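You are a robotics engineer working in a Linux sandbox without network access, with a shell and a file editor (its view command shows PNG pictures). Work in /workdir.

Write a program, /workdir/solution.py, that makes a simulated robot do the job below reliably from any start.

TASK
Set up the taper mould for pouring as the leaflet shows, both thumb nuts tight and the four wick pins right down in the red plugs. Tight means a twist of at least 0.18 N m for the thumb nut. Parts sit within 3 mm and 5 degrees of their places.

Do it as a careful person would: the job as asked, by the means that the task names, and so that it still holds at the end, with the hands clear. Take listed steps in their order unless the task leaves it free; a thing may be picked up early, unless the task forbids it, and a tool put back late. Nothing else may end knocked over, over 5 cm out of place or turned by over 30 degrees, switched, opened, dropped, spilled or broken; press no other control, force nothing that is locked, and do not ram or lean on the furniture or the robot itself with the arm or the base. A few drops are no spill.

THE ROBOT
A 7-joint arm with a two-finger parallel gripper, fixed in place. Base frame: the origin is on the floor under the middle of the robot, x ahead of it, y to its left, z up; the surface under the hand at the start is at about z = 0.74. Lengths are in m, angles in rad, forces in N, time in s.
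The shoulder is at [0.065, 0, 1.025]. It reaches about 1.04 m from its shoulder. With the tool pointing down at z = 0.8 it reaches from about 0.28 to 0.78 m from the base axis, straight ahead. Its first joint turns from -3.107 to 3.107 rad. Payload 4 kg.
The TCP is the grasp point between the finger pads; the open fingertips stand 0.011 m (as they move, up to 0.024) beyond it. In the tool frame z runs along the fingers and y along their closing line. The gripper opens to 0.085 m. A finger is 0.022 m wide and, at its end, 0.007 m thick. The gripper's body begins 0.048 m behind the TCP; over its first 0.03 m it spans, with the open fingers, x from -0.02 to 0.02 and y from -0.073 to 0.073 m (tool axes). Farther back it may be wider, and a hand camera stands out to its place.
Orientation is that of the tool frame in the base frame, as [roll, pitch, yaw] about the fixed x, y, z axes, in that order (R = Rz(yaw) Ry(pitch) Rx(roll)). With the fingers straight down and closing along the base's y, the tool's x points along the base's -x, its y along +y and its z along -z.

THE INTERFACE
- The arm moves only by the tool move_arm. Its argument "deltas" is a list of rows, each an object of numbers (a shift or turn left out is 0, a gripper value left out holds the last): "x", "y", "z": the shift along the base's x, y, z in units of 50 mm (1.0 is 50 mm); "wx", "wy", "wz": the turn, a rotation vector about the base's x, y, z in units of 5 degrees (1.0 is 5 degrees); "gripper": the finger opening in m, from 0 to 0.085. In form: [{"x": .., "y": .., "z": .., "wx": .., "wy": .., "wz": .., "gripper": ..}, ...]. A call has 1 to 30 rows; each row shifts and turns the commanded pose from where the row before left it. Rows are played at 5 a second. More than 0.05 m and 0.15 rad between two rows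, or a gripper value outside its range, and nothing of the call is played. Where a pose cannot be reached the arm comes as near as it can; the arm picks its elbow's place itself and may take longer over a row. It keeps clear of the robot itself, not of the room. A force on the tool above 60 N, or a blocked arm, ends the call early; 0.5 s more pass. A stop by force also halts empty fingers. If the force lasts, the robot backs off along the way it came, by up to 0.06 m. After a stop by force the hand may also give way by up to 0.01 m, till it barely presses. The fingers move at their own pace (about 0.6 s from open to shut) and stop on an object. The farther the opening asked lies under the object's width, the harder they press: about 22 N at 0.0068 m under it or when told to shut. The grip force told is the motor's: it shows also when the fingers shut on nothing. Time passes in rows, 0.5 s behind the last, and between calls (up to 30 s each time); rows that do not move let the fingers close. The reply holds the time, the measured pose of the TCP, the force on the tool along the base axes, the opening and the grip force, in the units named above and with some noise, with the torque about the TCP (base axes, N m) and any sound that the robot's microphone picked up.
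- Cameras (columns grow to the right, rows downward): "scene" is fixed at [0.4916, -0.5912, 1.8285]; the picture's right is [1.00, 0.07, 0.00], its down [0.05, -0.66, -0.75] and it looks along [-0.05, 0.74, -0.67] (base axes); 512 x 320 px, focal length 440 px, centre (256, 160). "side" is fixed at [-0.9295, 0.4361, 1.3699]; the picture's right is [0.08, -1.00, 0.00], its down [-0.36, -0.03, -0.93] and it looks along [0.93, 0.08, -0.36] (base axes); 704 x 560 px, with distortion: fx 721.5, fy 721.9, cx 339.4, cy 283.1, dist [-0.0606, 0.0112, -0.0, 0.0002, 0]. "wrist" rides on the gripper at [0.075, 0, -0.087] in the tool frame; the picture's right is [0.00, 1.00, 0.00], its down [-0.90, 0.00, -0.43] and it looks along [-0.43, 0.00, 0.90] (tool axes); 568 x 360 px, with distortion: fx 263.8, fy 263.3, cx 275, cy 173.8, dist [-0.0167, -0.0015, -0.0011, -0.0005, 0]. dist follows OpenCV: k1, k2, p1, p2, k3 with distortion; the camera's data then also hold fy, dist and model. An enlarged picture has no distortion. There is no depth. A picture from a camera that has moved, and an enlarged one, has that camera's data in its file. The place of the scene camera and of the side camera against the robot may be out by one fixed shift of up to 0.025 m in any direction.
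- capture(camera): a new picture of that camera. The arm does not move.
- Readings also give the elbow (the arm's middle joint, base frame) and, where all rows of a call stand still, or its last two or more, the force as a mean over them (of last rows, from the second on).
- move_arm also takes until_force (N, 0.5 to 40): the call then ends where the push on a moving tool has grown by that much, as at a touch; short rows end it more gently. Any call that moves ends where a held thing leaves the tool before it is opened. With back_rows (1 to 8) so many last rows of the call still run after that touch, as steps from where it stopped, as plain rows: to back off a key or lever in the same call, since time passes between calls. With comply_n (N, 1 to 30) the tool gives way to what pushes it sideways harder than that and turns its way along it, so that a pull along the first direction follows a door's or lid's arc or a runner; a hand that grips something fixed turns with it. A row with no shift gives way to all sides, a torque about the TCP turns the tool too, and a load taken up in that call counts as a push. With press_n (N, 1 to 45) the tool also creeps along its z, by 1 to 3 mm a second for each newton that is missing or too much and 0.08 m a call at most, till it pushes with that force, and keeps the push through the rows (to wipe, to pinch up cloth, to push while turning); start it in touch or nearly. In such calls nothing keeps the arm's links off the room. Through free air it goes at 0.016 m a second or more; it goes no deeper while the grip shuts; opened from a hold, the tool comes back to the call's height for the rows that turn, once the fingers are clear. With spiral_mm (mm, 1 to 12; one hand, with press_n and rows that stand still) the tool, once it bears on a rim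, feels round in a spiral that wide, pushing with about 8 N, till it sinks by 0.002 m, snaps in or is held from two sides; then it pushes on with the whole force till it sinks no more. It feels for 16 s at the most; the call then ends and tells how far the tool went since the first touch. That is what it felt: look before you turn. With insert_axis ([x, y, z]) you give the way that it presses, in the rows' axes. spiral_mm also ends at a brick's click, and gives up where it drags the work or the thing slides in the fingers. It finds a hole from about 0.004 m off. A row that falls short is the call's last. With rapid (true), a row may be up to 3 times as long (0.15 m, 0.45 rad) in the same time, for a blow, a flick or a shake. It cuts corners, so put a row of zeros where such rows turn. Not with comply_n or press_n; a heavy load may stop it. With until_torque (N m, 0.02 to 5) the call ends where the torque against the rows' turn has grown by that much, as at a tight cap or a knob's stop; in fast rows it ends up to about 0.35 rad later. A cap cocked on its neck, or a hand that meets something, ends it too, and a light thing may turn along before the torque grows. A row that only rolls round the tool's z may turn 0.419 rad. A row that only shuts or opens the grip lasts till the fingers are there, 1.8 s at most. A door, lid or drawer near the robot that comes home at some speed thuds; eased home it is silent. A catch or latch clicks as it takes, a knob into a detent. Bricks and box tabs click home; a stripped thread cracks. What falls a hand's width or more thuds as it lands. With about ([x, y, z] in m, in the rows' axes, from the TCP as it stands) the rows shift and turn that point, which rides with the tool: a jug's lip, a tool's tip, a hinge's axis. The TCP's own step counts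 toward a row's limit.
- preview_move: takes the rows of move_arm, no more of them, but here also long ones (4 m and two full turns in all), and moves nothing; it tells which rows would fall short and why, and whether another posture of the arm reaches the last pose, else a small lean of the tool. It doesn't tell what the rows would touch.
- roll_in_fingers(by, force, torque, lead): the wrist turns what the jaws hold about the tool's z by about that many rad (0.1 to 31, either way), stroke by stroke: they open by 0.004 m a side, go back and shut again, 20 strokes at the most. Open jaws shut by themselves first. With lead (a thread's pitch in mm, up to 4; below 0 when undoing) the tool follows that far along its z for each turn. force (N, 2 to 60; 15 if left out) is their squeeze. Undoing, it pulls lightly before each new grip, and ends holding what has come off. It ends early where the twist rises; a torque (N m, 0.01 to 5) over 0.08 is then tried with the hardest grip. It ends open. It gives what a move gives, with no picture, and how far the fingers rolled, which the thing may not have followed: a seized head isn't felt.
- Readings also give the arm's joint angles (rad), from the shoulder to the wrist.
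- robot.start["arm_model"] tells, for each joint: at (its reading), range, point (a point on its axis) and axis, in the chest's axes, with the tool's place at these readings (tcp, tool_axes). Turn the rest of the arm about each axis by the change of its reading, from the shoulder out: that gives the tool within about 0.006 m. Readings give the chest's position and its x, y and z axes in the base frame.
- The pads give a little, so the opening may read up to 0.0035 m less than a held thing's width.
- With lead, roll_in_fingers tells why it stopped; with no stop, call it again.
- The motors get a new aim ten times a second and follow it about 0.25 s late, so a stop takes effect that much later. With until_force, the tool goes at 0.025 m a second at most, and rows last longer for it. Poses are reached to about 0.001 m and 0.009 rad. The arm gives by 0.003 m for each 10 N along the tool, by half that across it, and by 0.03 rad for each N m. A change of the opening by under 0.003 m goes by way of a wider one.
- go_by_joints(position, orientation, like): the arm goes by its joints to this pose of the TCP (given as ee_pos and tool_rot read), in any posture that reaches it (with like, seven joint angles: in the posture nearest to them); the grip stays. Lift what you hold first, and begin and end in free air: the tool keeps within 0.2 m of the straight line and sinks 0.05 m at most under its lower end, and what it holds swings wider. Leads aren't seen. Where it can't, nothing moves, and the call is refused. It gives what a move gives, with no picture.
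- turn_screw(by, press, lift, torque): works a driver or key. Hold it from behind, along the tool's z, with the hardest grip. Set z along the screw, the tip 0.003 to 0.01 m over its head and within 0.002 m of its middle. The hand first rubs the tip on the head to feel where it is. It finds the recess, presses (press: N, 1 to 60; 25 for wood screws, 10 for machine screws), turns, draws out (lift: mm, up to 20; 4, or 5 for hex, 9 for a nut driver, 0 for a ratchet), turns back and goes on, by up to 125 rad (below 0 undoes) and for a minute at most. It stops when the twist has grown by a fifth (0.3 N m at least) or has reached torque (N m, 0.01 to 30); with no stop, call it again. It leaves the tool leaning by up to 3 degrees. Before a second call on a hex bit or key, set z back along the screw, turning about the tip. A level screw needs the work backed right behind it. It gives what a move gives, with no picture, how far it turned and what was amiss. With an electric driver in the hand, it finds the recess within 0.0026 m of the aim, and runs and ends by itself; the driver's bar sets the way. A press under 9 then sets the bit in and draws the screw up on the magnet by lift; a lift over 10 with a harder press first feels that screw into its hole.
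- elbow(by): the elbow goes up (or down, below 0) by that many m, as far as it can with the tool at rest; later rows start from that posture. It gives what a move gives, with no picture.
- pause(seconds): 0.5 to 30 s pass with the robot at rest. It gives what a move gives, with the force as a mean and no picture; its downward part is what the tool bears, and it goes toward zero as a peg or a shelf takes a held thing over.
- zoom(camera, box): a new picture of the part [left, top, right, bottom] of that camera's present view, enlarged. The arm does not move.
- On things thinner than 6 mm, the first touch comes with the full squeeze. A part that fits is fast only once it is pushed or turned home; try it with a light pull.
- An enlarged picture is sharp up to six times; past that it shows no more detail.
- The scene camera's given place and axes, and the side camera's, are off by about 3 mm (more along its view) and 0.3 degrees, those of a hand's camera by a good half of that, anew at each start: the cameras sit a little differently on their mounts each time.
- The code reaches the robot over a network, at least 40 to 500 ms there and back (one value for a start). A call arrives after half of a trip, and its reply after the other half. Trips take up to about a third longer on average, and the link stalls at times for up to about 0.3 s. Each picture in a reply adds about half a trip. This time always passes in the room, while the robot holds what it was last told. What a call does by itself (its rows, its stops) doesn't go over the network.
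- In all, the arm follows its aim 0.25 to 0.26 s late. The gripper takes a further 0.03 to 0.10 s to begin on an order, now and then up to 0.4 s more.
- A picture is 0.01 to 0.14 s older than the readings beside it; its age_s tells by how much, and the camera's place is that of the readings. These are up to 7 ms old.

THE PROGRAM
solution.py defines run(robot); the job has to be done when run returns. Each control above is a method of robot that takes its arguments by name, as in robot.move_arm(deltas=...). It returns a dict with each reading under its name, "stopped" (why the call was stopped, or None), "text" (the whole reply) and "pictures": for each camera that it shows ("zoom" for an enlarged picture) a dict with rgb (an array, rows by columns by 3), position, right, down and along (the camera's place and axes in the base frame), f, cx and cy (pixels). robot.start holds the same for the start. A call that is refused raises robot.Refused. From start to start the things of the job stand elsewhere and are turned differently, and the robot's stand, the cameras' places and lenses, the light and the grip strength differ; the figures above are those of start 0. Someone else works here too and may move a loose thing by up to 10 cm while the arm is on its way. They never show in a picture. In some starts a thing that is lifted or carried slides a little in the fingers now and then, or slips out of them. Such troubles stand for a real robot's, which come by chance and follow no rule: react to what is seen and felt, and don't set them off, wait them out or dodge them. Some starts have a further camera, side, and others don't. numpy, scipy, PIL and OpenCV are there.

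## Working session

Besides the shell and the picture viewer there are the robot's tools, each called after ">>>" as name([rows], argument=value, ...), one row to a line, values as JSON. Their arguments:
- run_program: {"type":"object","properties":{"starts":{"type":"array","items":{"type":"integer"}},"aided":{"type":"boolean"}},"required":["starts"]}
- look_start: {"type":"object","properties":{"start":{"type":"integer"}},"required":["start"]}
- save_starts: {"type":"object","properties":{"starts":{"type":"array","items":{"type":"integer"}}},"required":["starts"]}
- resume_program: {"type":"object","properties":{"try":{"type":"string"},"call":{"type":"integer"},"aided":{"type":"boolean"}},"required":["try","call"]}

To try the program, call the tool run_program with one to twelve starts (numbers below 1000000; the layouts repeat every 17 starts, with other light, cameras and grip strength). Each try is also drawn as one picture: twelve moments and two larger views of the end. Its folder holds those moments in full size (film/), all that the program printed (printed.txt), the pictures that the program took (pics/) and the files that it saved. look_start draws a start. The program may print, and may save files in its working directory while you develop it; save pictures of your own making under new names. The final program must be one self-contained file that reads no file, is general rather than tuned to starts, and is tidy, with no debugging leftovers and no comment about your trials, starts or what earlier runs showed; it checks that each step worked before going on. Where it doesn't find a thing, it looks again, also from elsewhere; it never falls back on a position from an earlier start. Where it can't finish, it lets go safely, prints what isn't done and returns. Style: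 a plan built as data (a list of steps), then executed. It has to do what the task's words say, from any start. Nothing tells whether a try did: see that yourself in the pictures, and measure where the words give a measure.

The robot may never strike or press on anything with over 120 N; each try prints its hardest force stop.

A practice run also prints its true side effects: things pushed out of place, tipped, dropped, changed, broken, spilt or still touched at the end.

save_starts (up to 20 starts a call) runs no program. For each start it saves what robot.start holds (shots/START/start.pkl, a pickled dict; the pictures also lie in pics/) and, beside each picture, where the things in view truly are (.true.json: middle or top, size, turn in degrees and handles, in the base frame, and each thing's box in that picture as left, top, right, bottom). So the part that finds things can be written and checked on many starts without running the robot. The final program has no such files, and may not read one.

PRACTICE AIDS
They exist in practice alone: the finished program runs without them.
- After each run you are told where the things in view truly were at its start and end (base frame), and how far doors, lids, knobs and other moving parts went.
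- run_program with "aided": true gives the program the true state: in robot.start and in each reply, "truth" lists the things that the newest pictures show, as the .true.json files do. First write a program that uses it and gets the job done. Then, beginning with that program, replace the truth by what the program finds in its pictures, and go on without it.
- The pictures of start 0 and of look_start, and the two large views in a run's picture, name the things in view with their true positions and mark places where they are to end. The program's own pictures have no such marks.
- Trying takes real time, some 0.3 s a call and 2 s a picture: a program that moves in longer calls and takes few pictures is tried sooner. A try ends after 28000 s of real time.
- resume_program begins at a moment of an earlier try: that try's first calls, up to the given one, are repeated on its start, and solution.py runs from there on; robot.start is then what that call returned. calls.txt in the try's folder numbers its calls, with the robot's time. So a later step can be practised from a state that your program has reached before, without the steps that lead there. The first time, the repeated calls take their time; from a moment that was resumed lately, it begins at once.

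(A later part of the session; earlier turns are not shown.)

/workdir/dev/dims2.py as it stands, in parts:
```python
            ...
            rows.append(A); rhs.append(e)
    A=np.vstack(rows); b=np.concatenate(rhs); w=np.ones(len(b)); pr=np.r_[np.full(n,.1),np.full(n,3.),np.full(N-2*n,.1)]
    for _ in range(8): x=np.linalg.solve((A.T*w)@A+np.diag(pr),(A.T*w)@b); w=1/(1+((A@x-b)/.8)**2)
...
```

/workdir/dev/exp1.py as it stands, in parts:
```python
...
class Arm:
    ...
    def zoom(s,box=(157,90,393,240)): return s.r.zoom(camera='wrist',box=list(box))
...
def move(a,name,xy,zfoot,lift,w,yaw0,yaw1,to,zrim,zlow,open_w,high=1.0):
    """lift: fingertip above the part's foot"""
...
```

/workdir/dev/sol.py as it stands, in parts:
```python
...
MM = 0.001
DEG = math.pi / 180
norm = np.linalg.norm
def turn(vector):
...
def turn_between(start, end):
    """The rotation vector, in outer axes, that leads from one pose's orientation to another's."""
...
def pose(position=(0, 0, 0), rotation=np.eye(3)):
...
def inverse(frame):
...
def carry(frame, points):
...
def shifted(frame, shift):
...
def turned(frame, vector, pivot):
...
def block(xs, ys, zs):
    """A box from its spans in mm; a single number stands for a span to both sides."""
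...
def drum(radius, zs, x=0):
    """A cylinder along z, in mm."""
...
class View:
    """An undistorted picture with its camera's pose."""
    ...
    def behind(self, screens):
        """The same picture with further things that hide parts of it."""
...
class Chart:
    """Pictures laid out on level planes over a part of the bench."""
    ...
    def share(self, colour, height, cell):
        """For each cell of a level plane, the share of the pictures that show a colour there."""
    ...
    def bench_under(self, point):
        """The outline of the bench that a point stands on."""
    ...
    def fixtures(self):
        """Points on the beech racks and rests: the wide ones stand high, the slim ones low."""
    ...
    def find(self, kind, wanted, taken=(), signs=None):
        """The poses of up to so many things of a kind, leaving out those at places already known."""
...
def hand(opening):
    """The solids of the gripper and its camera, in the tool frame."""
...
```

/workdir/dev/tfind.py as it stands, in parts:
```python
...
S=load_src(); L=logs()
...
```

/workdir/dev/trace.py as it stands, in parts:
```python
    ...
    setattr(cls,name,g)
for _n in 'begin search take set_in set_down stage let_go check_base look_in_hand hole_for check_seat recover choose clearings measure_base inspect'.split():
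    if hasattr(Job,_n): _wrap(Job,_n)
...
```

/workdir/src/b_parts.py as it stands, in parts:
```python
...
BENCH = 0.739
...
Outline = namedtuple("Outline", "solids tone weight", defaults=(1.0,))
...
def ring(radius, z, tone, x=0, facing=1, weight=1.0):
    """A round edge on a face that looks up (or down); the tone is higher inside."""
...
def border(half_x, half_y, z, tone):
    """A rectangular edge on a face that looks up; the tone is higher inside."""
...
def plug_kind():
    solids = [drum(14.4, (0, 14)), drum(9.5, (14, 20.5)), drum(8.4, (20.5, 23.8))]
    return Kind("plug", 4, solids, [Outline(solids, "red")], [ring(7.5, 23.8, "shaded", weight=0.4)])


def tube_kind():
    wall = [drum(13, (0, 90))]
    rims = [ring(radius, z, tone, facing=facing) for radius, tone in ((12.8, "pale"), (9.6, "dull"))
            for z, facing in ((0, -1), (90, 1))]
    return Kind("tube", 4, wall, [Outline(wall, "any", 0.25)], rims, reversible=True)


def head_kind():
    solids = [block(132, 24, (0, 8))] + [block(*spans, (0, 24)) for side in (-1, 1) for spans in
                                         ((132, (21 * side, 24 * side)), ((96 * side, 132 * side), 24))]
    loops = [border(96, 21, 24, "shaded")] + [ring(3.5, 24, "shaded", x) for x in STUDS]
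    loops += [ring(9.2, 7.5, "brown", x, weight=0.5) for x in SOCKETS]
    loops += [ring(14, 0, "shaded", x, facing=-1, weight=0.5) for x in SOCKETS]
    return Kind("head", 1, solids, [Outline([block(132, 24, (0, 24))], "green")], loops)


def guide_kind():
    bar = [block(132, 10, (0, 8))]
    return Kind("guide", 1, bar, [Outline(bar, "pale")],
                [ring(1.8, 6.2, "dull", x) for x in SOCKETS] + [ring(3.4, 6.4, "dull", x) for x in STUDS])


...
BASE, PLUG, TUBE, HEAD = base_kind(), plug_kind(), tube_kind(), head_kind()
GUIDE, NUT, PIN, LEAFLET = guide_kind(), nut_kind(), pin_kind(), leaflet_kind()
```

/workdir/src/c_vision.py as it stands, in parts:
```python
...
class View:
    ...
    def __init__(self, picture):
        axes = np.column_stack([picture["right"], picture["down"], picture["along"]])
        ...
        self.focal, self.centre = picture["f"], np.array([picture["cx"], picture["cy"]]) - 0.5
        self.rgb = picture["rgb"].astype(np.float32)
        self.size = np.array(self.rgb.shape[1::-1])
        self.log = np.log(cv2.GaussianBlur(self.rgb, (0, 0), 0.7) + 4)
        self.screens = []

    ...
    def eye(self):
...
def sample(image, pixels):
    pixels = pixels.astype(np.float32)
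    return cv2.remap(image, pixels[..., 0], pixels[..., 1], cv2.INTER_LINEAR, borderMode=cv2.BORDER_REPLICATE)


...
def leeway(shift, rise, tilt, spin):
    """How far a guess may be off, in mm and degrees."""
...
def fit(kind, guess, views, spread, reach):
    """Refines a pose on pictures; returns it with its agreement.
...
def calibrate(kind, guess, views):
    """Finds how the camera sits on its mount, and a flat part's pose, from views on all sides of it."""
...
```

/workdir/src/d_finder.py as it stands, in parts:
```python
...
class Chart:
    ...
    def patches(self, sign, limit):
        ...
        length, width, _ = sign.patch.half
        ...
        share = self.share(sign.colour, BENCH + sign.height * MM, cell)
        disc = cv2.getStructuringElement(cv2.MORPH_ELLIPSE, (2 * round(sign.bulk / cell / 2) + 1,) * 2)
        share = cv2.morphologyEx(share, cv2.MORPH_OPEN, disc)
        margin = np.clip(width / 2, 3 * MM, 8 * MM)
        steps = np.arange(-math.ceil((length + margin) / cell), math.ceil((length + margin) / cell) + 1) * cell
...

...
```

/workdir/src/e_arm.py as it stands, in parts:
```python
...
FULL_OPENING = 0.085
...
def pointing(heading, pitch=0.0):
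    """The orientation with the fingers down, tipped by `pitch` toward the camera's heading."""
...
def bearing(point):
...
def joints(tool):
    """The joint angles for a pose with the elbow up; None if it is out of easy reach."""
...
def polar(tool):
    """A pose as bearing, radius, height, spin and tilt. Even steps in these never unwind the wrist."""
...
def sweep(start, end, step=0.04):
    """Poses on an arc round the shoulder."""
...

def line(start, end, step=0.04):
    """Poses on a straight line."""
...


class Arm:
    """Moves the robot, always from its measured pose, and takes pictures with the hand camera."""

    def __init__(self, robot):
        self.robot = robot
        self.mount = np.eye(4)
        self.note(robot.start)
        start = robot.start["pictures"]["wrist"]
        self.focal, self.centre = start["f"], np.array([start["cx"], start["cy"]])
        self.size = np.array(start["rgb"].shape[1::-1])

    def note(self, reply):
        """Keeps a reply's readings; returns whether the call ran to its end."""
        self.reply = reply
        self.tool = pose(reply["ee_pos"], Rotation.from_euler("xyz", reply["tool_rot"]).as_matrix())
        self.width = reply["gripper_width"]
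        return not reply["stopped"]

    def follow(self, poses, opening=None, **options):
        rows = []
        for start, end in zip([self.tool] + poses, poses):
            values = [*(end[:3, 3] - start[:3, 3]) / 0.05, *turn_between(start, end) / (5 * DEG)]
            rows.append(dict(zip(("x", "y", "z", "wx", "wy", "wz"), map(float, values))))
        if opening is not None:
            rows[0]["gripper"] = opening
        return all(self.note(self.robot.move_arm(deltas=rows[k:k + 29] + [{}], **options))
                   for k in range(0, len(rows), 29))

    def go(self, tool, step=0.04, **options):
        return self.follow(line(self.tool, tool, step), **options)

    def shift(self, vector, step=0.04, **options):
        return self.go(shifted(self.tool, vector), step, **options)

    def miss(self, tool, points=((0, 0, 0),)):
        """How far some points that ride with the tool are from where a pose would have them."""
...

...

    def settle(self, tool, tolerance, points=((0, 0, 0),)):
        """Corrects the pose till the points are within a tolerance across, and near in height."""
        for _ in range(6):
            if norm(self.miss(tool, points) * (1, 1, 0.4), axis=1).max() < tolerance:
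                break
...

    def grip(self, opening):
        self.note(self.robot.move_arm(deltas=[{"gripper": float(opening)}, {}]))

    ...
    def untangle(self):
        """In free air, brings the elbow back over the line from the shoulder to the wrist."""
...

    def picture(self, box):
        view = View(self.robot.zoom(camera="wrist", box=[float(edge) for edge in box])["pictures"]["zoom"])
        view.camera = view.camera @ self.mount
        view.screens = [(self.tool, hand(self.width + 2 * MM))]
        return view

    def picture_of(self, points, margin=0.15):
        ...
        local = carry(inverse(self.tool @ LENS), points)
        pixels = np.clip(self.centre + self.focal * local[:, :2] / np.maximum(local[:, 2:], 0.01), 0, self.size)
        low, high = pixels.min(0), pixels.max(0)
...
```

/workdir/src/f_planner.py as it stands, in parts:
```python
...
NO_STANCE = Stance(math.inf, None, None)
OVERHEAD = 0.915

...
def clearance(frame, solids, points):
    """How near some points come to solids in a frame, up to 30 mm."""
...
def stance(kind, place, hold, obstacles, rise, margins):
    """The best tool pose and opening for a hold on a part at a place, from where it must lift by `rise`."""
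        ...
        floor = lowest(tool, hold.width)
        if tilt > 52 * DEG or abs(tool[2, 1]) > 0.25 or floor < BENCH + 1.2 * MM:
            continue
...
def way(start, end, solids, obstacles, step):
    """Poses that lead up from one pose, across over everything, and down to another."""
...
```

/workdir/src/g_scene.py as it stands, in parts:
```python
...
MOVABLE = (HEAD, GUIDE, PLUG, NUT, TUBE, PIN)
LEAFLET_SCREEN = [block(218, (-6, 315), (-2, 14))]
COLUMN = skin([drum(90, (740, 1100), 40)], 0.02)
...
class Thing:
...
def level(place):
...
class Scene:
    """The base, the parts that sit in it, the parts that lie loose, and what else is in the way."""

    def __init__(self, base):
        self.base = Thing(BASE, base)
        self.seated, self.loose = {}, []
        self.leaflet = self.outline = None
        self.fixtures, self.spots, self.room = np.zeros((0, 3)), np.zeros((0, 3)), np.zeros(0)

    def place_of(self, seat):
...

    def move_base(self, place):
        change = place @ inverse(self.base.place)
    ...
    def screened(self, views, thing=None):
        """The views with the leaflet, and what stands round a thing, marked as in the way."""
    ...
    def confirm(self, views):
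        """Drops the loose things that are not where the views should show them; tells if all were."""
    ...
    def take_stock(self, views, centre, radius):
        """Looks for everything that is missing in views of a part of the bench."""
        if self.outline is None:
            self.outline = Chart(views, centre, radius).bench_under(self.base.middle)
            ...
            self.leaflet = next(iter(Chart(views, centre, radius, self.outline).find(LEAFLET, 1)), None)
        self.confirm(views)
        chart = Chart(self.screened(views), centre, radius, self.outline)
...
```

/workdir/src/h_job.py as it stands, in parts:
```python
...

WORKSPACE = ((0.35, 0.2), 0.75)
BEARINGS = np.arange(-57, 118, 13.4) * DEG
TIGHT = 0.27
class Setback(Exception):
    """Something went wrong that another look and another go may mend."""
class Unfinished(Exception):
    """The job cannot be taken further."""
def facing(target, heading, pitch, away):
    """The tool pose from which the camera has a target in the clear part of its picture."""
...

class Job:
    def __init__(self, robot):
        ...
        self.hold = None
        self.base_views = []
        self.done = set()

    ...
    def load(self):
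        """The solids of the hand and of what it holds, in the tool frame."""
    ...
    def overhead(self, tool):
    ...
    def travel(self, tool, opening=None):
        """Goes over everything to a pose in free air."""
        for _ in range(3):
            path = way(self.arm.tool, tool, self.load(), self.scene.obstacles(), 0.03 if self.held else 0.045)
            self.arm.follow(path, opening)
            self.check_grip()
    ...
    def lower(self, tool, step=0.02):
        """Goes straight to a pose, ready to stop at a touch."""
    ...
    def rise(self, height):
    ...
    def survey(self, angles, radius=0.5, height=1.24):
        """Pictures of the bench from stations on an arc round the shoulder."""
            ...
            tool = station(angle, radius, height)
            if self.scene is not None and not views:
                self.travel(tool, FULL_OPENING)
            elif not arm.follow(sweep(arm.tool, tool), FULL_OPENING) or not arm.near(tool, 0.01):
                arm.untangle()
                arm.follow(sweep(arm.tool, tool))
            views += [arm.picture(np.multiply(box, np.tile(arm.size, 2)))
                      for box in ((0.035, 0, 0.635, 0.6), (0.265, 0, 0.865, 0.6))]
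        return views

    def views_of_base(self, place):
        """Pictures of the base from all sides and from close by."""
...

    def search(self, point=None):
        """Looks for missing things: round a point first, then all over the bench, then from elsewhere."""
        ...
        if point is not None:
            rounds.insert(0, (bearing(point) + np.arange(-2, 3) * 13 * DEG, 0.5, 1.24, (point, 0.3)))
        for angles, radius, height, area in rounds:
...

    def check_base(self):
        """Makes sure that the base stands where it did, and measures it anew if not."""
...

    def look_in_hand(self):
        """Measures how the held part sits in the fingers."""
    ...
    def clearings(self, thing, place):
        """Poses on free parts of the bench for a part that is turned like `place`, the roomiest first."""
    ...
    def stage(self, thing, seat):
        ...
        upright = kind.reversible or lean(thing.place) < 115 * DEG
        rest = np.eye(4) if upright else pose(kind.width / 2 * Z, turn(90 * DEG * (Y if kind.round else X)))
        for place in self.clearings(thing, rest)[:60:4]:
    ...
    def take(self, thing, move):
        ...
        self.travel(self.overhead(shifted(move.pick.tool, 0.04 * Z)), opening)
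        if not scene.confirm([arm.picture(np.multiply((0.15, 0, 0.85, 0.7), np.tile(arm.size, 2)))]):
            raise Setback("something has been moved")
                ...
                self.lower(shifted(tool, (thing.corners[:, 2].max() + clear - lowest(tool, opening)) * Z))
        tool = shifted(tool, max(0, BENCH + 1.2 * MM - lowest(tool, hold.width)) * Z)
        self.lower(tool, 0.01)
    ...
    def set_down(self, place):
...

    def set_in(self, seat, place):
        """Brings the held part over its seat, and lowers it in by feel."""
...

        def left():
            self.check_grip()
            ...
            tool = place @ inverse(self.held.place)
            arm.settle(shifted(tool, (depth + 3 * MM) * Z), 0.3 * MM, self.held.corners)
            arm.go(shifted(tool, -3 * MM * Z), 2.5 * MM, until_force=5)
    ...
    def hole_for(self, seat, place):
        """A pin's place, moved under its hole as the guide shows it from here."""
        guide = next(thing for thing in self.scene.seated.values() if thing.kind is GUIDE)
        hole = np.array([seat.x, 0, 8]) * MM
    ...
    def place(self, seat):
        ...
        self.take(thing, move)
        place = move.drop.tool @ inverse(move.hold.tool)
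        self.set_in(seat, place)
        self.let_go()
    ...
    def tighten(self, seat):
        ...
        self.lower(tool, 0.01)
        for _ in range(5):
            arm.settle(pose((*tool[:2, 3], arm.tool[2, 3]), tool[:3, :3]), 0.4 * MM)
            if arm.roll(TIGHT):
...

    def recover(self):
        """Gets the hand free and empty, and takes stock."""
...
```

```bash
cd /workdir; cat > /tmp/t7.py <<'E'
import sys; sys.path.insert(0,'/workdir/dev')
from util import *
from tfind import L,S
ims=[]
for s in (53,52):
    V=[S.View(z).behind([(tool,S.hand(w+.002))]) for t,tool,w,z in L[s][1] if t=='survey']
    C=S.Chart(V,(0.35,0.2),0.75); C.bench=C.bench_under(np.array([.45,0.1,0]))
    a=C.share('foreign',0.749,0.005); b=cv2.morphologyEx(a,cv2.MORPH_OPEN,cv2.getStructuringElement(2,(23,23)))
    im=(np.dstack([a,b,b])*255).astype('u1'); cv2.polylines(im,[((C.bench[:,0]-C.low)/.005).astype(np.int32)],True,(0,0,255)); ims.append(cv2.resize(im,None,fx=2,fy=2))
cv2.imwrite('/tmp/a.png',np.hstack(ims)); print('ok')
E
python3 /tmp/t7.py
```

```text
ok
```

View /tmp/a.png

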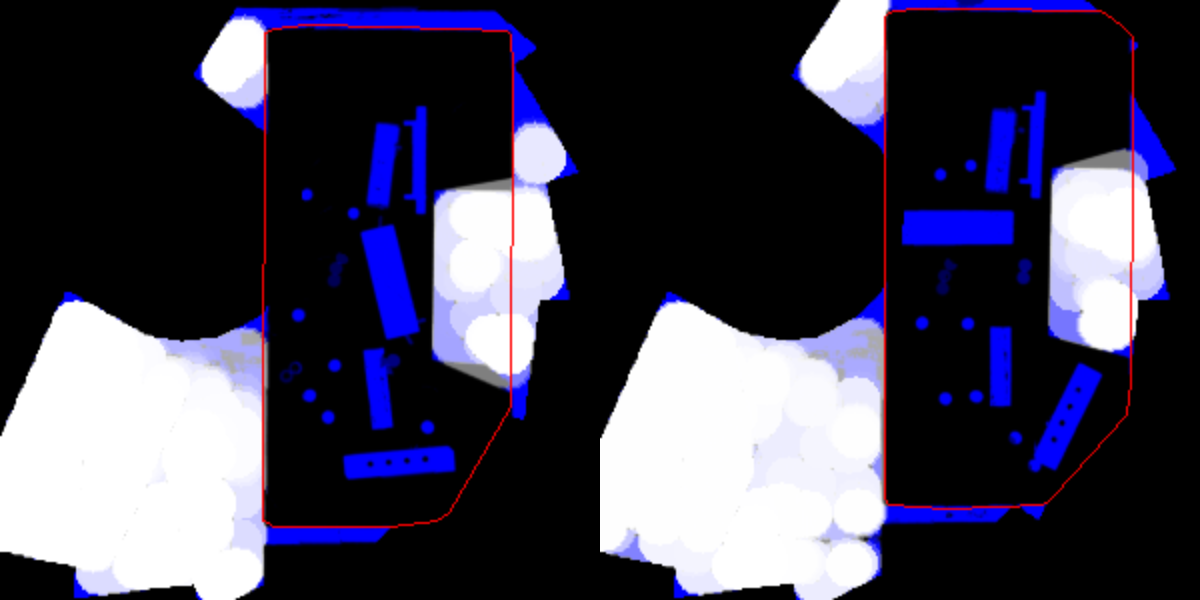

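```bash
cd /workdir; python3 - <<'E'
p='/workdir/src/d_finder.py'; s=open(p).read()
old=s[s.index("        disc = cv2.getStr"):s.index("        margin = np.clip(width / 2")]
s=s.replace(old,'''        if sign.bulk:
            core = ndimage.distance_transform_edt(ndimage.uniform_filter(share, 5) > 0.3) * cell > sign.bulk / 2
            share *= ndimage.distance_transform_edt(~core) * cell < 0.7 * sign.bulk
''')
open(p,'w').write(s)
E
python3 /tmp/t6.py; sed -i 's/np.full(n,3.)/np.array([3. if a[1]==0 or a[1] in(7.5,6.2,6.4) else 1e5 for a in names])/' dev/dims2.py;  python3 dev/dims2.py plug,tube,head,guide 014_start57 014_start61
```

```text
014_start57 (677,-5 -90 q0.96 f1.00) (678,-95 -90 q0.58 f0.85)
014_start61 (676,-58 -90 q0.99 f0.99)
52 (727,78 -89 q0.92 f0.99)
53 (685,137 -89 q0.80 f1.00)
57 (678,-6 -90 q0.97 f1.00) (678,-95 -90 q0.47 f0.83) (678,-71 -90 q0.42 f0.88)
58 (553,472 -45 q0.97 f0.99)
59 (676,-6 -90 q1.00 f0.99)
51 (550,486 -45 q0.95 f0.99)
56 (683,161 -88 q1.00 f1.00) (685,89 -88 q0.42 f0.82)
66 (685,87 -89 q0.93 f0.99)
plug Counter({'take': 8, 'hand': 8, 'seat': 8})
   r,z [7.5, 23.8] n 655 dr -0.23 dz 0.00
   r,z [8.4, 23.8] n 115 dr 0.08 dz -0.00
   r,z [14.4, -1.0] n 294 dr 0.02 dz 0.00
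   r,z [14.4, 0.0] n 378 dr -0.05 dz 0.58
   r,z [14.4, 14.0] n 771 dr -0.01 dz -0.00
   hand [ 0.22 -0.00]
   take [ 0.05  0.05]
   seat [-0.05  0.02]
tube Counter({'take': 9, 'hand': 8, 'seat': 8})
   r,z [9.6, 90.0] n 1123 dr 0.14 dz -0.00
   r,z [12.8, 90.0] n 1569 dr -0.06 dz 0.00
   r,z [13.0, -1.0] n 2018 dr -0.12 dz 0.00
   r,z [13.0, 0.0] n 452 dr -0.40 dz 0.85
   r,z [13.0, 90.0] n 751 dr -0.23 dz 0.00
   hand [-0.06 -0.02]
   take [ 0.00  0.02]
   seat [ 0.06  0.00]
head Counter({'take': 2, 'seat': 2})
   r,z [-96.0, 24.0] n 80 dr -0.36 dz -0.00
   r,z [-24.0, 24.0] n 400 dr -0.07 dz -0.00
   r,z [-21.0, 24.0] n 559 dr -0.11 dz 0.00
   r,z [3.5, 24.0] n 61 dr -0.12 dz -0.00
   r,z [9.2, 7.5] n 888 dr -0.12 dz 0.02
   take [ 0.01  0.02]
   seat [ 0.04 -0.00]
guide Counter({'take': 1})
   r,z [-10.0, 8.0] n 134 dr 0.02 dz -0.00
   r,z [1.8, 6.2] n 112 dr -0.09 dz -0.65
   take [ 0.02  0.24]
```

```bash
cd /workdir; python3 - <<'E'
def sub(p,*pairs):
    p='/workdir/src/'+p; s=open(p).read()
    for a,b in pairs:
        if isinstance(a,tuple): a=s[s.index(a[0]):s.index(a[1],s.index(a[0]))]
        assert a in s,a
        s=s.replace(a,b)
    open(p,'w').write(s)
import inspect
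open('/workdir/dev/ed.py','w').write('''def sub(p,*pairs):
    p='/workdir/src/'+p; s=open(p).read()
    for a,b in pairs:
        if isinstance(a,tuple): i=s.index(a[0]); a=s[i:s.index(a[1],i+1)] if a[1] else s[i:]
        assert s.count(a)==1,(s.count(a),a)
        s=s.replace(a,b)
    open(p,'w').write(s)
''')
E
cd dev; python3 - <<'E'
from ed import sub
sub('b_parts.py',('drum(14.4, (0, 14))','drum(14.4, (0.5, 14))'),('ring(7.5, 23.8','ring(7.27, 23.8'),
 ('drum(13, (0, 90))','drum(12.8, (0, 90))'),('((12.8, "pale"), (9.6, "dull"))','((12.74, "pale"), (9.74, "dull"))'),
 ('border(96, 21, 24, "shaded")] + [ring(3.5,','border(95.7, 20.9, 24, "shaded")] + [ring(3.4,'),('ring(9.2, 7.5','ring(9.08, 7.5'),
 ('Outline([block(132, 24, (0, 24))]','Outline([block(132, 23.93, (0, 24))]'),('ring(1.8, 6.2','ring(1.7, 5.6'))
sub('c_vision.py',('''        self.rgb = picture["rgb"].astype(np.float32)
''','''        self.rgb = np.ascontiguousarray(picture["rgb"], np.uint8)
'''),('cv2.GaussianBlur(self.rgb, (0, 0), 0.7)','cv2.GaussianBlur(self.rgb.astype(np.float32), (0, 0), 0.7)'),
('''    return cv2.remap(image, pixels[..., 0], pixels[..., 1], cv2.INTER_LINEAR, borderMode=cv2.BORDER_REPLICATE)''',
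'''    values = cv2.remap(image, pixels[..., 0], pixels[..., 1], cv2.INTER_LINEAR, borderMode=cv2.BORDER_REPLICATE)
    return values.astype(np.float32)'''))
sub('e_arm.py',(('class Arm:','    def go(self'),'''class Arm:
    """Moves the robot and takes pictures with the hand camera."""

    def __init__(self, robot):
        self.robot = robot
        self.mount = np.eye(4)
        self.note(robot.start)
        start = robot.start["pictures"]["wrist"]
        self.focal, self.centre = start["f"], np.array([start["cx"], start["cy"]])
        self.size = np.array(start["rgb"].shape[1::-1])

    def note(self, reply, aim=None):
        """Keeps a reply's readings; returns whether the call ran to its end.

        Rows count from the commanded pose, which is reckoned halfway between the aim and the reading.
        """
        self.reply, self.width = reply, reply["gripper_width"]
        self.tool = self.aim = pose(reply["ee_pos"], Rotation.from_euler("xyz", reply["tool_rot"]).as_matrix())
        if aim is not None and not reply["stopped"] and self.near(aim, 2.5 * MM):
            self.aim = between(aim, self.tool, 0.5)
        return not reply["stopped"]

    def follow(self, poses, opening=None, **options):
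        for k in range(0, len(poses), 29):
            part, rows = poses[k:k + 29], []
            for start, end in zip([self.aim] + part, part):
                values = [*(end[:3, 3] - start[:3, 3]) / 0.05, *turn_between(start, end) / (5 * DEG)]
                rows.append(dict(zip(("x", "y", "z", "wx", "wy", "wz"), map(float, values))))
            if opening is not None:
                rows[0]["gripper"] = float(opening)
            if not self.note(self.robot.move_arm(deltas=rows + [{}], **options), part[-1]):
                return False
        return True

'''),(('def line(','class Arm'),'''def between(start, end, share):
    moved = turned(start, turn_between(start, end) * share, start[:3, 3])
    return shifted(moved, (end[:3, 3] - start[:3, 3]) * share)


def line(start, end, step=0.04):
    """Poses on a straight line."""
    count = math.ceil(max(norm(end[:3, 3] - start[:3, 3]) / step, norm(turn_between(start, end)) / 0.13, 1))
    return [between(start, end, (k + 1) / count) for k in range(count)]


'''),('''{"gripper": float(opening)}, {}]))''','''{"gripper": float(opening)}, {}]), self.aim)'''),
('for _ in range(6):\n            if norm(self.miss','for _ in range(5):\n            if norm(self.miss'),
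('''    def picture(self, box):
        view = View(self.robot.zoom(camera="wrist", box=[float(edge) for edge in box])["pictures"]["zoom"])''','''    def picture(self, box):
        """A picture of a part of the camera's view, given in shares of its width and height."""
        pixels = [float(edge) for edge in np.multiply(box, np.tile(self.size, 2))]
        view = View(self.robot.zoom(camera="wrist", box=pixels)["pictures"]["zoom"])'''),
(('        pixels = np.clip(self.centre',None),'''        shares = np.clip((self.centre + self.focal * local[:, :2] / np.maximum(local[:, 2:], 0.01)) / self.size, 0, 1)
        low, high = shares.min(0), shares.max(0)
        half = np.clip((0.5 + margin) * (high - low).max(), 1 / 12, 0.499)
        middle = np.clip((low + high) / 2, half + 1e-4, 1 - half - 1e-4)
        return self.picture([*(middle - half), *(middle + half)])


'''))
sub('f_planner.py',('floor < BENCH + 1.2 * MM','floor < FLOOR'),('OVERHEAD = 0.915','FLOOR, OVERHEAD = BENCH + 1.8 * MM, BENCH + 0.175'))
sub('h_job.py',
('''            if self.scene is not None and not views:
                self.travel(tool, FULL_OPENING)
            elif not arm.follow(sweep(arm.tool, tool), FULL_OPENING) or not arm.near(tool, 0.01):
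                arm.untangle()
                arm.follow(sweep(arm.tool, tool))
            views += [arm.picture(np.multiply(box, np.tile(arm.size, 2)))
                      for box in ((0.035, 0, 0.635, 0.6), (0.265, 0, 0.865, 0.6))]
''','''            self.travel(tool, None if self.held else FULL_OPENING)
            views += [self.past_load(arm.picture(box)) for box in ((0.035, 0, 0.635, 0.6), (0.265, 0, 0.865, 0.6))]
'''),
('''            path = way(self.arm.tool, tool, self.load(), self.scene.obstacles(), 0.03 if self.held else 0.045)
''','''            obstacles = self.scene.obstacles() if self.scene else COLUMN
            path = way(self.arm.tool, tool, self.load(), obstacles, 0.03 if self.held else 0.044)
'''),
(('    def views_of_base','    def search'),'''    def views_round(self, thing):
        """Pictures of a thing from all sides, and from close above it."""
        tools = [facing(thing.middle, bearing(thing.middle) + heading * DEG, pitch * DEG, 0.36)
                 for heading, pitch in ((60, 17), (134, -40), (226, 17), (300, -40))]
        for side in (90, -90):
            rotation = thing.place[:3, :3] @ pointing(side * DEG)
            tools.append(self.overhead(pose(thing.middle - 0.04 * rotation[:, 0], rotation)))
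        views = []
        for tool in tools:
            if joints(tool) and clearance(tool, self.load(), self.scene.obstacles()) > 0.015:
                self.travel(tool)
                views.append(self.picture_of(thing.corners, 0.08))
        return views

    def find_base(self, rounds):
        views = []
        for angles, radius in rounds:
            views += self.survey(angles, radius)
            for place in Chart(views, *WORKSPACE).find(BASE, 1):
                return level(place), views
        raise Unfinished("the base is not to be seen")

    def begin(self):
        """Finds the base, learns from it how the camera sits, and finds everything else."""
        arm = self.arm
        arm.shift(max(0, 1.14 - arm.tool[2, 3]) * Z)
        arm.untangle()
        place, views = self.find_base([(BEARINGS, 0.5), (BEARINGS + 7 * DEG, 0.42)])
        self.scene = scene = Scene(place, views)
        near = self.views_round(scene.base)
        arm.mount, place, quality = calibrate(BASE, scene.base.place, scene.screened(near))
        for view in views:
            view.camera = view.camera @ arm.mount
        scene.move_base(level(place))
        chart = scene.take_stock(views, *WORKSPACE)
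        scene.fixtures, (scene.spots, scene.room) = chart.fixtures(), chart.clearings()
        self.search()

'''),
(('    def check_base','    def look_in_hand'),'''    def follow_base(self):
        """Measures the base anew if the mould does not stand where it did; tells if it stood."""
        scene = self.scene
        top = scene.in_mould(HEAD) or scene.base
        view = self.picture_of(top.corners)
        place, quality = fit(top.kind, top.place, scene.screened([view], top), leeway(3, 0.01, 0.01, 1), 5 * MM)
        if quality > 0.45 and norm(carry(place, top.kind.corners) - top.corners, axis=1).max() < 2.5 * MM:
            return True
        scene.move_base(self.find_base([(beside(scene.base.middle), 0.5), (BEARINGS, 0.45)])[0])
        views = scene.screened(self.views_round(scene.base), scene.base)
        scene.move_base(level(fit(BASE, scene.base.place, views, leeway(3, 0.01, 0.01, 1), 4 * MM)[0]))
        return False

    def past_load(self, view):
        return view.behind([(self.arm.tool @ self.held.place, self.held.kind.solids)] if self.held else [])

    def picture_of(self, points, margin=0.15):
        return self.past_load(self.arm.picture_of(points, margin))

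'''),
('(bearing(point) + np.arange(-2, 3) * 13 * DEG, 0.5','(beside(point), 0.5'),
('class Job:','''def beside(point):
    """The bearings of the stations round a point."""
    return np.clip(bearing(point), BEARINGS[1], BEARINGS[-2]) + np.arange(-2, 3) * 13 * DEG


class Job:'''),
('        self.base_views = []\n',''),
('arm.picture(np.multiply((0.15, 0, 0.85, 0.7), np.tile(arm.size, 2)))','arm.picture((0.15, 0, 0.85, 0.7))'),
('BENCH + 1.2 * MM - lowest','FLOOR - lowest'),
(('    def set_in','        def left'),'''    def approach(self, seat):
        """Brings the held part over its seat, checking on the mould on the way; returns the part's place."""
        kind, depth = seat.kind, (seat.entry - seat.foot) * MM
        for _ in range(3):
            drop = stance(kind, self.scene.place_of(seat), self.hold, self.scene.obstacles(), depth + 0.01, (4 * MM,))
            if drop.tool is None:
                break
            place = drop.tool @ inverse(self.hold.tool)
            above = self.overhead(place @ inverse(self.held.place))
            sides = [shifted(above, side * place[:3, 1]) for side in ((0,) if kind.round else (-0.1, 0.1))]
            self.travel(min(sides, key=lambda tool: abs(polar(tool)[1] - 0.4)))
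            if self.follow_base():
                self.look_in_hand()
                if not kind.round:
                    self.travel(self.overhead(place @ inverse(self.held.place)))
                self.lower(shifted(place, (depth + 8 * MM) * Z) @ inverse(self.held.place))
                return place
        raise Setback(f"the {kind.name} cannot be brought to its seat")

    def set_in(self, seat, place):
        """Lowers the held part into its seat by feel."""
        arm, kind, depth = self.arm, seat.kind, (seat.entry - seat.foot) * MM

'''),
('0.3 * MM, self.held.corners','0.5 * MM, self.held.corners'),
('next(thing for thing in self.scene.seated.values() if thing.kind is GUIDE)','self.scene.in_mould(GUIDE)'),
('''        place = move.drop.tool @ inverse(move.hold.tool)
        self.set_in(seat, place)''','''        place = self.approach(seat)
        self.set_in(seat, place)'''),
(('    def recover','Step = '),'''    def put_away(self):
        """Sets the held part down on a clearing."""
        kind, obstacles = self.held.kind, self.scene.obstacles()
        here = Thing(kind, self.arm.tool @ self.held.place)
        for rest in (np.eye(4), on_its_side(kind)):
            for place in self.clearings(here, rest)[:60:2]:
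                drop = stance(kind, place, self.hold, obstacles, 0.04, (4 * MM,))
                if drop.tool is not None:
                    return self.set_down(drop.tool @ inverse(self.hold.tool))
        raise Unfinished(f"there is no room to set the {kind.name} down")

    def recover(self):
        """Gets the hand free and empty, and takes stock."""
        point = self.arm.tool[:3, 3]
        self.rise(0.05)
        if self.held is not None:
            self.put_away()
        self.search(point)


'''),
('np.eye(4) if upright else pose(kind.width / 2 * Z, turn(90 * DEG * (Y if kind.round else X)))','np.eye(4) if upright else on_its_side(kind)'),
('def beside(','''def on_its_side(kind):
    return pose(kind.width / 2 * Z, turn(90 * DEG * (Y if kind.round else X)))


def beside('''))
sub('g_scene.py',('''    def __init__(self, base):
        self.base = Thing(BASE, base)
        self.seated, self.loose = {}, []
        self.leaflet = self.outline = None
''','''    def __init__(self, base, views):
        self.base = Thing(BASE, base)
        self.seated, self.loose = {}, []
        self.outline = Chart(views, *WORKSPACE).bench_under(self.base.middle)
        self.leaflet = next(iter(Chart(views, *WORKSPACE, self.outline).find(LEAFLET, 1)), None)
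'''),(('        if self.outline is None','        self.confirm(views)'),''),
('    def move_base','''    def in_mould(self, kind):
        return next((thing for thing in self.seated.values() if thing.kind is kind), None)

    def move_base'''),('LEAFLET_SCREEN = ','WORKSPACE = ((0.35, 0.2), 0.75)\nLEAFLET_SCREEN = '))
sub('h_job.py',('WORKSPACE = ((0.35, 0.2), 0.75)\n',''))
E
cd ..; sed -i 's/check_base look/approach follow_base put_away look/' dev/trace.py; dev/build.sh
(for i in $(seq 1 40); do sleep 45; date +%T; ps -eo rss,pcpu,cmd --sort=-rss | head -4 | cut -c1-100; free -m | sed -n 2p; done > /tmp/ps.log 2>&1 &)
```

```text
1577 solution.py
```

>>> run_program(starts=[57,61,68,69], aided=true)

```text
start 57: the program ran to its end; ended at 550 s after 277 calls; force stops 0; side effects: none; picture: runs/016_start57/film.png
truly, at the start (base frame, m): mould base middle [0.478, -0.075, 0.817], turned 14.0 degrees; tip plug middle [0.51, 0.46, 0.752], turned 57.0 degrees; tip plug middle [0.337, 0.279, 0.752], turned -122.0 degrees; tip plug middle [0.581, 0.129, 0.752], turned -147.0 degrees; tip plug middle [0.525, 0.053, 0.752], turned -164.0 degrees; mould tube middle [0.764, 0.303, 0.785], turned 77.0 degrees; mould tube middle [0.345, 0.4, 0.785], turned -29.0 degrees; mould tube middle [0.477, 0.332, 0.785], turned 56.0 degrees; mould tube middle [0.437, 0.092, 0.785], turned -162.0 degrees; pouring head middle [0.641, 0.264, 0.752], turned -90.0 degrees; pin guide middle [0.646, -0.321, 0.756], turned -91.0 degrees; wick pin middle [0.558, -0.209, 0.812], turned -91.0 degrees; wick pin middle [0.557, -0.259, 0.812], turned -91.0 degrees; wick pin middle [0.553, -0.308, 0.812], turned -91.0 degrees; wick pin middle [0.552, -0.358,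 0.812], turned -91.0 degrees; thumb nut middle [0.467, -0.254, 0.747], turned -89.0 degrees
truly, at the end (base frame, m): mould base middle [0.478, -0.075, 0.817], turned 14.0 degrees; tip plug middle [0.456, -0.08, 0.764], turned -2.0 degrees; tip plug middle [0.411, -0.092, 0.764], turned 162.0 degrees; tip plug middle [0.545, -0.058, 0.764], turned 123.0 degrees; tip plug middle [0.501, -0.069, 0.764], turned -180.0 degrees; mould tube middle [0.751, 0.37, 0.753], turned 124.0 degrees; mould tube middle [0.501, -0.069, 0.811], turned -104.0 degrees; mould tube middle [0.412, -0.092, 0.811], turned 0.0 degrees; mould tube middle [0.456, -0.079, 0.811], turned 167.0 degrees; pouring head middle [0.641, 0.264, 0.752], turned -90.0 degrees; pin guide middle [0.646, -0.321, 0.756], turned -91.0 degrees; wick pin middle [0.558, -0.209, 0.812], turned -91.0 degrees; wick pin middle [0.557, -0.259, 0.812], turned -91.0 degrees; wick pin middle [0.553, -0.308, 0.812], turned -91.0 degrees; wick pin middle [0.552, -0.358, 0.812], turned -91.0 degrees; thumb nut middle [0.467, -0.254, 0.747], turned -89.0 degrees
tube 2 on its plug: the tube is not in the fingers
tube 4 on its plug: the tube is not in the fingers
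tube 4 on its plug: the tube is not in the fingers
Stopping: no tube can be gripped
Not done: tube 4 on its plug
Not done: pouring head on the tubes
Not done: pin guide on the head
Not done: thumb nut 1 on its stud
Not done: thumb nut 1 tight
Not done: thumb nut 2 on its stud
Not done: thumb nut 2 tight
Not done: wick pin 1 down in its plug
Not done: wick pin 2 down in its plug
Not done: wick pin 3 down in its plug
Not done: wick pin 4 down in its plug
calls 277 real 902 cpu 92

start 61: the program ran to its end; ended at 956 s after 399 calls; force stops 0; side effects: tm nut1 is still touched; picture: runs/016_start61/film.png
truly, at the start (base frame, m): mould base middle [0.45, -0.158, 0.817], turned -178.0 degrees; tip plug middle [0.473, 0.348, 0.752], turned 154.0 degrees; tip plug middle [0.495, 0.283, 0.752], turned -8.0 degrees; tip plug middle [0.427, 0.157, 0.752], turned -81.0 degrees; tip plug middle [0.438, 0.033, 0.752], turned -155.0 degrees; mould tube middle [0.53, 0.033, 0.785], turned -40.0 degrees; mould tube middle [0.349, -0.017, 0.785], turned 69.0 degrees; mould tube middle [0.623, 0.005, 0.785], turned -101.0 degrees; mould tube middle [0.709, 0.225, 0.785], turned -4.0 degrees; pouring head middle [0.627, 0.242, 0.752], turned -92.0 degrees; pin guide middle [0.651, -0.39, 0.756], turned -92.0 degrees; wick pin middle [0.539, -0.279, 0.812], turned -83.0 degrees; wick pin middle [0.545, -0.329, 0.812], turned -83.0 degrees; wick pin middle [0.549, -0.377, 0.812], turned -83.0 degrees; wick pin middle [0.554, -0.427, 0.812], turned -83.0 degrees; thumb nut middle [0.428, -0.293, 0.747], turned -75.0 degrees
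truly, at the end (base frame, m): mould base middle [0.45, -0.158, 0.817], turned -178.0 degrees; tip plug middle [0.427, -0.158, 0.764], turned 85.0 degrees; tip plug middle [0.519, -0.155, 0.764], turned -65.0 degrees; tip plug middle [0.381, -0.161, 0.764], turned -138.0 degrees; tip plug middle [0.473, -0.157, 0.764], turned 178.0 degrees; mould tube middle [0.473, -0.156, 0.811], turned -68.0 degrees; mould tube middle [0.381, -0.161, 0.811], turned 41.0 degrees; mould tube middle [0.519, -0.156, 0.811], turned -114.0 degrees; mould tube middle [0.426, -0.159, 0.811], turned -46.0 degrees; pouring head middle [0.45, -0.158, 0.867], turned -178.0 degrees; pin guide middle [0.449, -0.158, 0.883], turned 2.0 degrees; wick pin middle [0.539, -0.279, 0.812], turned -83.0 degrees; wick pin middle [0.545, -0.329, 0.812], turned -83.0 degrees; wick pin middle [0.549, -0.377, 0.812], turned -83.0 degrees; wick pin middle [0.554, -0.427, 0.812], turned -83.0 degrees; thumb nut middle [0.335, -0.162, 0.887], turned 130.0 degrees
plug 1 in its socket: the plug is not in the fingers
Stopping: the base is not to be seen
Not done: thumb nut 2 on its stud
Not done: thumb nut 2 tight
Not done: wick pin 1 down in its plug
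Not done: wick pin 2 down in its plug
Not done: wick pin 3 down in its plug
Not done: wick pin 4 down in its plug
calls 399 real 2074 cpu 93

start 68: the program ran to its end; ended at 666 s after 317 calls; force stops 0; side effects: tm head is still touched; picture: runs/016_start68/film.png
truly, at the start (base frame, m): mould base middle [0.357, 0.356, 0.817], turned -153.0 degrees; tip plug middle [0.01, 0.647, 0.752], turned 180.0 degrees; tip plug middle [0.129, 0.548, 0.752], turned -19.0 degrees; tip plug middle [0.306, 0.462, 0.752], turned 130.0 degrees; tip plug middle [0.144, 0.383, 0.752], turned 47.0 degrees; mould tube middle [0.105, 0.61, 0.785], turned 169.0 degrees; mould tube middle [0.273, 0.605, 0.795], turned -19.0 degrees; mould tube middle [0.013, 0.492, 0.785], turned 99.0 degrees; mould tube middle [0.354, 0.572, 0.785], turned -52.0 degrees; pouring head middle [0.266, 0.803, 0.752], turned 116.0 degrees; pin guide middle [0.7, 0.291, 0.756], turned -45.0 degrees; wick pin middle [0.605, 0.262, 0.812], turned -48.0 degrees; wick pin middle [0.638, 0.225, 0.812], turned -48.0 degrees; wick pin middle [0.669, 0.188, 0.812], turned -48.0 degrees; wick pin middle [0.703, 0.151, 0.812], turned -48.0 degrees; thumb nut middle [0.541, 0.347, 0.747], turned 99.0 degrees
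truly, at the end (base frame, m): mould base middle [0.357, 0.356, 0.817], turned -153.0 degrees; tip plug middle [0.296, 0.325, 0.764], turned 161.0 degrees; tip plug middle [0.377, 0.366, 0.764], turned -47.0 degrees; tip plug middle [0.337, 0.345, 0.764], turned 128.0 degrees; tip plug middle [0.419, 0.388, 0.764], turned 45.0 degrees; mould tube middle [0.377, 0.366, 0.811], turned 120.0 degrees; mould tube middle [0.295, 0.326, 0.811], turned -38.0 degrees; mould tube middle [0.419, 0.387, 0.811], turned 28.0 degrees; mould tube middle [0.337, 0.345, 0.811], turned -55.0 degrees; pouring head middle [0.07, 0.587, 0.931], turned 121.0 degrees; pin guide middle [0.7, 0.291, 0.756], turned -45.0 degrees; wick pin middle [0.605, 0.262, 0.812], turned -48.0 degrees; wick pin middle [0.638, 0.225, 0.812], turned -48.0 degrees; wick pin middle [0.669, 0.188, 0.812], turned -48.0 degrees; wick pin middle [0.703, 0.151, 0.812], turned -48.0 degrees; thumb nut middle [0.541, 0.347, 0.747], turned 99.0 degrees
plug 2 in its socket: the plug is not in the fingers
tube 4 on its plug: the tube is not in the fingers
pouring head on the tubes: the head has shifted in the fingers
Stopping: the head has shifted in the fingers
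Not done: pouring head on the tubes
Not done: pin guide on the head
Not done: thumb nut 1 on its stud
Not done: thumb nut 1 tight
Not done: thumb nut 2 on its stud
Not done: thumb nut 2 tight
Not done: wick pin 1 down in its plug
Not done: wick pin 2 down in its plug
Not done: wick pin 3 down in its plug
Not done: wick pin 4 down in its plug
calls 317 real 1029 cpu 94

start 69: the program ran to its end; ended at 1344 s after 499 calls; force stops 0; side effects: tm nut1 is still touched; picture: runs/016_start69/film.png
truly, at the start (base frame, m): mould base middle [0.495, 0.015, 0.817], turned 180.0 degrees; tip plug middle [0.465, 0.445, 0.752], turned -38.0 degrees; tip plug middle [0.542, 0.44, 0.752], turned -108.0 degrees; tip plug middle [0.521, 0.257, 0.752], turned -74.0 degrees; tip plug middle [0.406, 0.255, 0.752], turned 139.0 degrees; mould tube middle [0.609, 0.505, 0.785], turned -147.0 degrees; mould tube middle [0.474, 0.141, 0.785], turned -114.0 degrees; mould tube middle [0.643, 0.119, 0.785], turned -77.0 degrees; mould tube middle [0.649, 0.564, 0.785], turned 7.0 degrees; pouring head middle [0.768, 0.486, 0.752], turned 116.0 degrees; pin guide middle [0.693, -0.192, 0.756], turned -88.0 degrees; wick pin middle [0.592, -0.102, 0.812], turned -85.0 degrees; wick pin middle [0.596, -0.152, 0.812], turned -85.0 degrees; wick pin middle [0.598, -0.201, 0.812], turned -85.0 degrees; wick pin middle [0.602, -0.251, 0.812], turned -85.0 degrees; thumb nut middle [0.451, -0.118, 0.747], turned -122.0 degrees
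truly, at the end (base frame, m): mould base middle [0.495, 0.016, 0.817], turned 180.0 degrees; tip plug middle [0.518, 0.015, 0.764], turned -54.0 degrees; tip plug middle [0.564, 0.015, 0.764], turned -77.0 degrees; tip plug middle [0.427, 0.016, 0.764], turned -54.0 degrees; tip plug middle [0.472, 0.016, 0.764], turned 108.0 degrees; mould tube middle [0.427, 0.017, 0.811], turned 165.0 degrees; mould tube middle [0.472, 0.016, 0.811], turned -129.0 degrees; mould tube middle [0.518, 0.015, 0.811], turned -92.0 degrees; mould tube middle [0.564, 0.015, 0.811], turned -25.0 degrees; pouring head middle [0.495, 0.016, 0.867], turned 0.0 degrees; pin guide middle [0.494, 0.016, 0.883], turned 0.0 degrees; wick pin middle [0.592, -0.102, 0.812], turned -85.0 degrees; wick pin middle [0.596, -0.152, 0.812], turned -85.0 degrees; wick pin middle [0.598, -0.201, 0.812], turned -85.0 degrees; wick pin middle [0.602, -0.251, 0.812], turned -85.0 degrees; thumb nut middle [0.38, 0.016, 0.887], turned 63.0 degrees
Stopping: the base is not to be seen
Not done: thumb nut 2 on its stud
Not done: thumb nut 2 tight
Not done: wick pin 1 down in its plug
Not done: wick pin 2 down in its plug
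Not done: wick pin 3 down in its plug
Not done: wick pin 4 down in its plug
calls 499 real 2660 cpu 123
```

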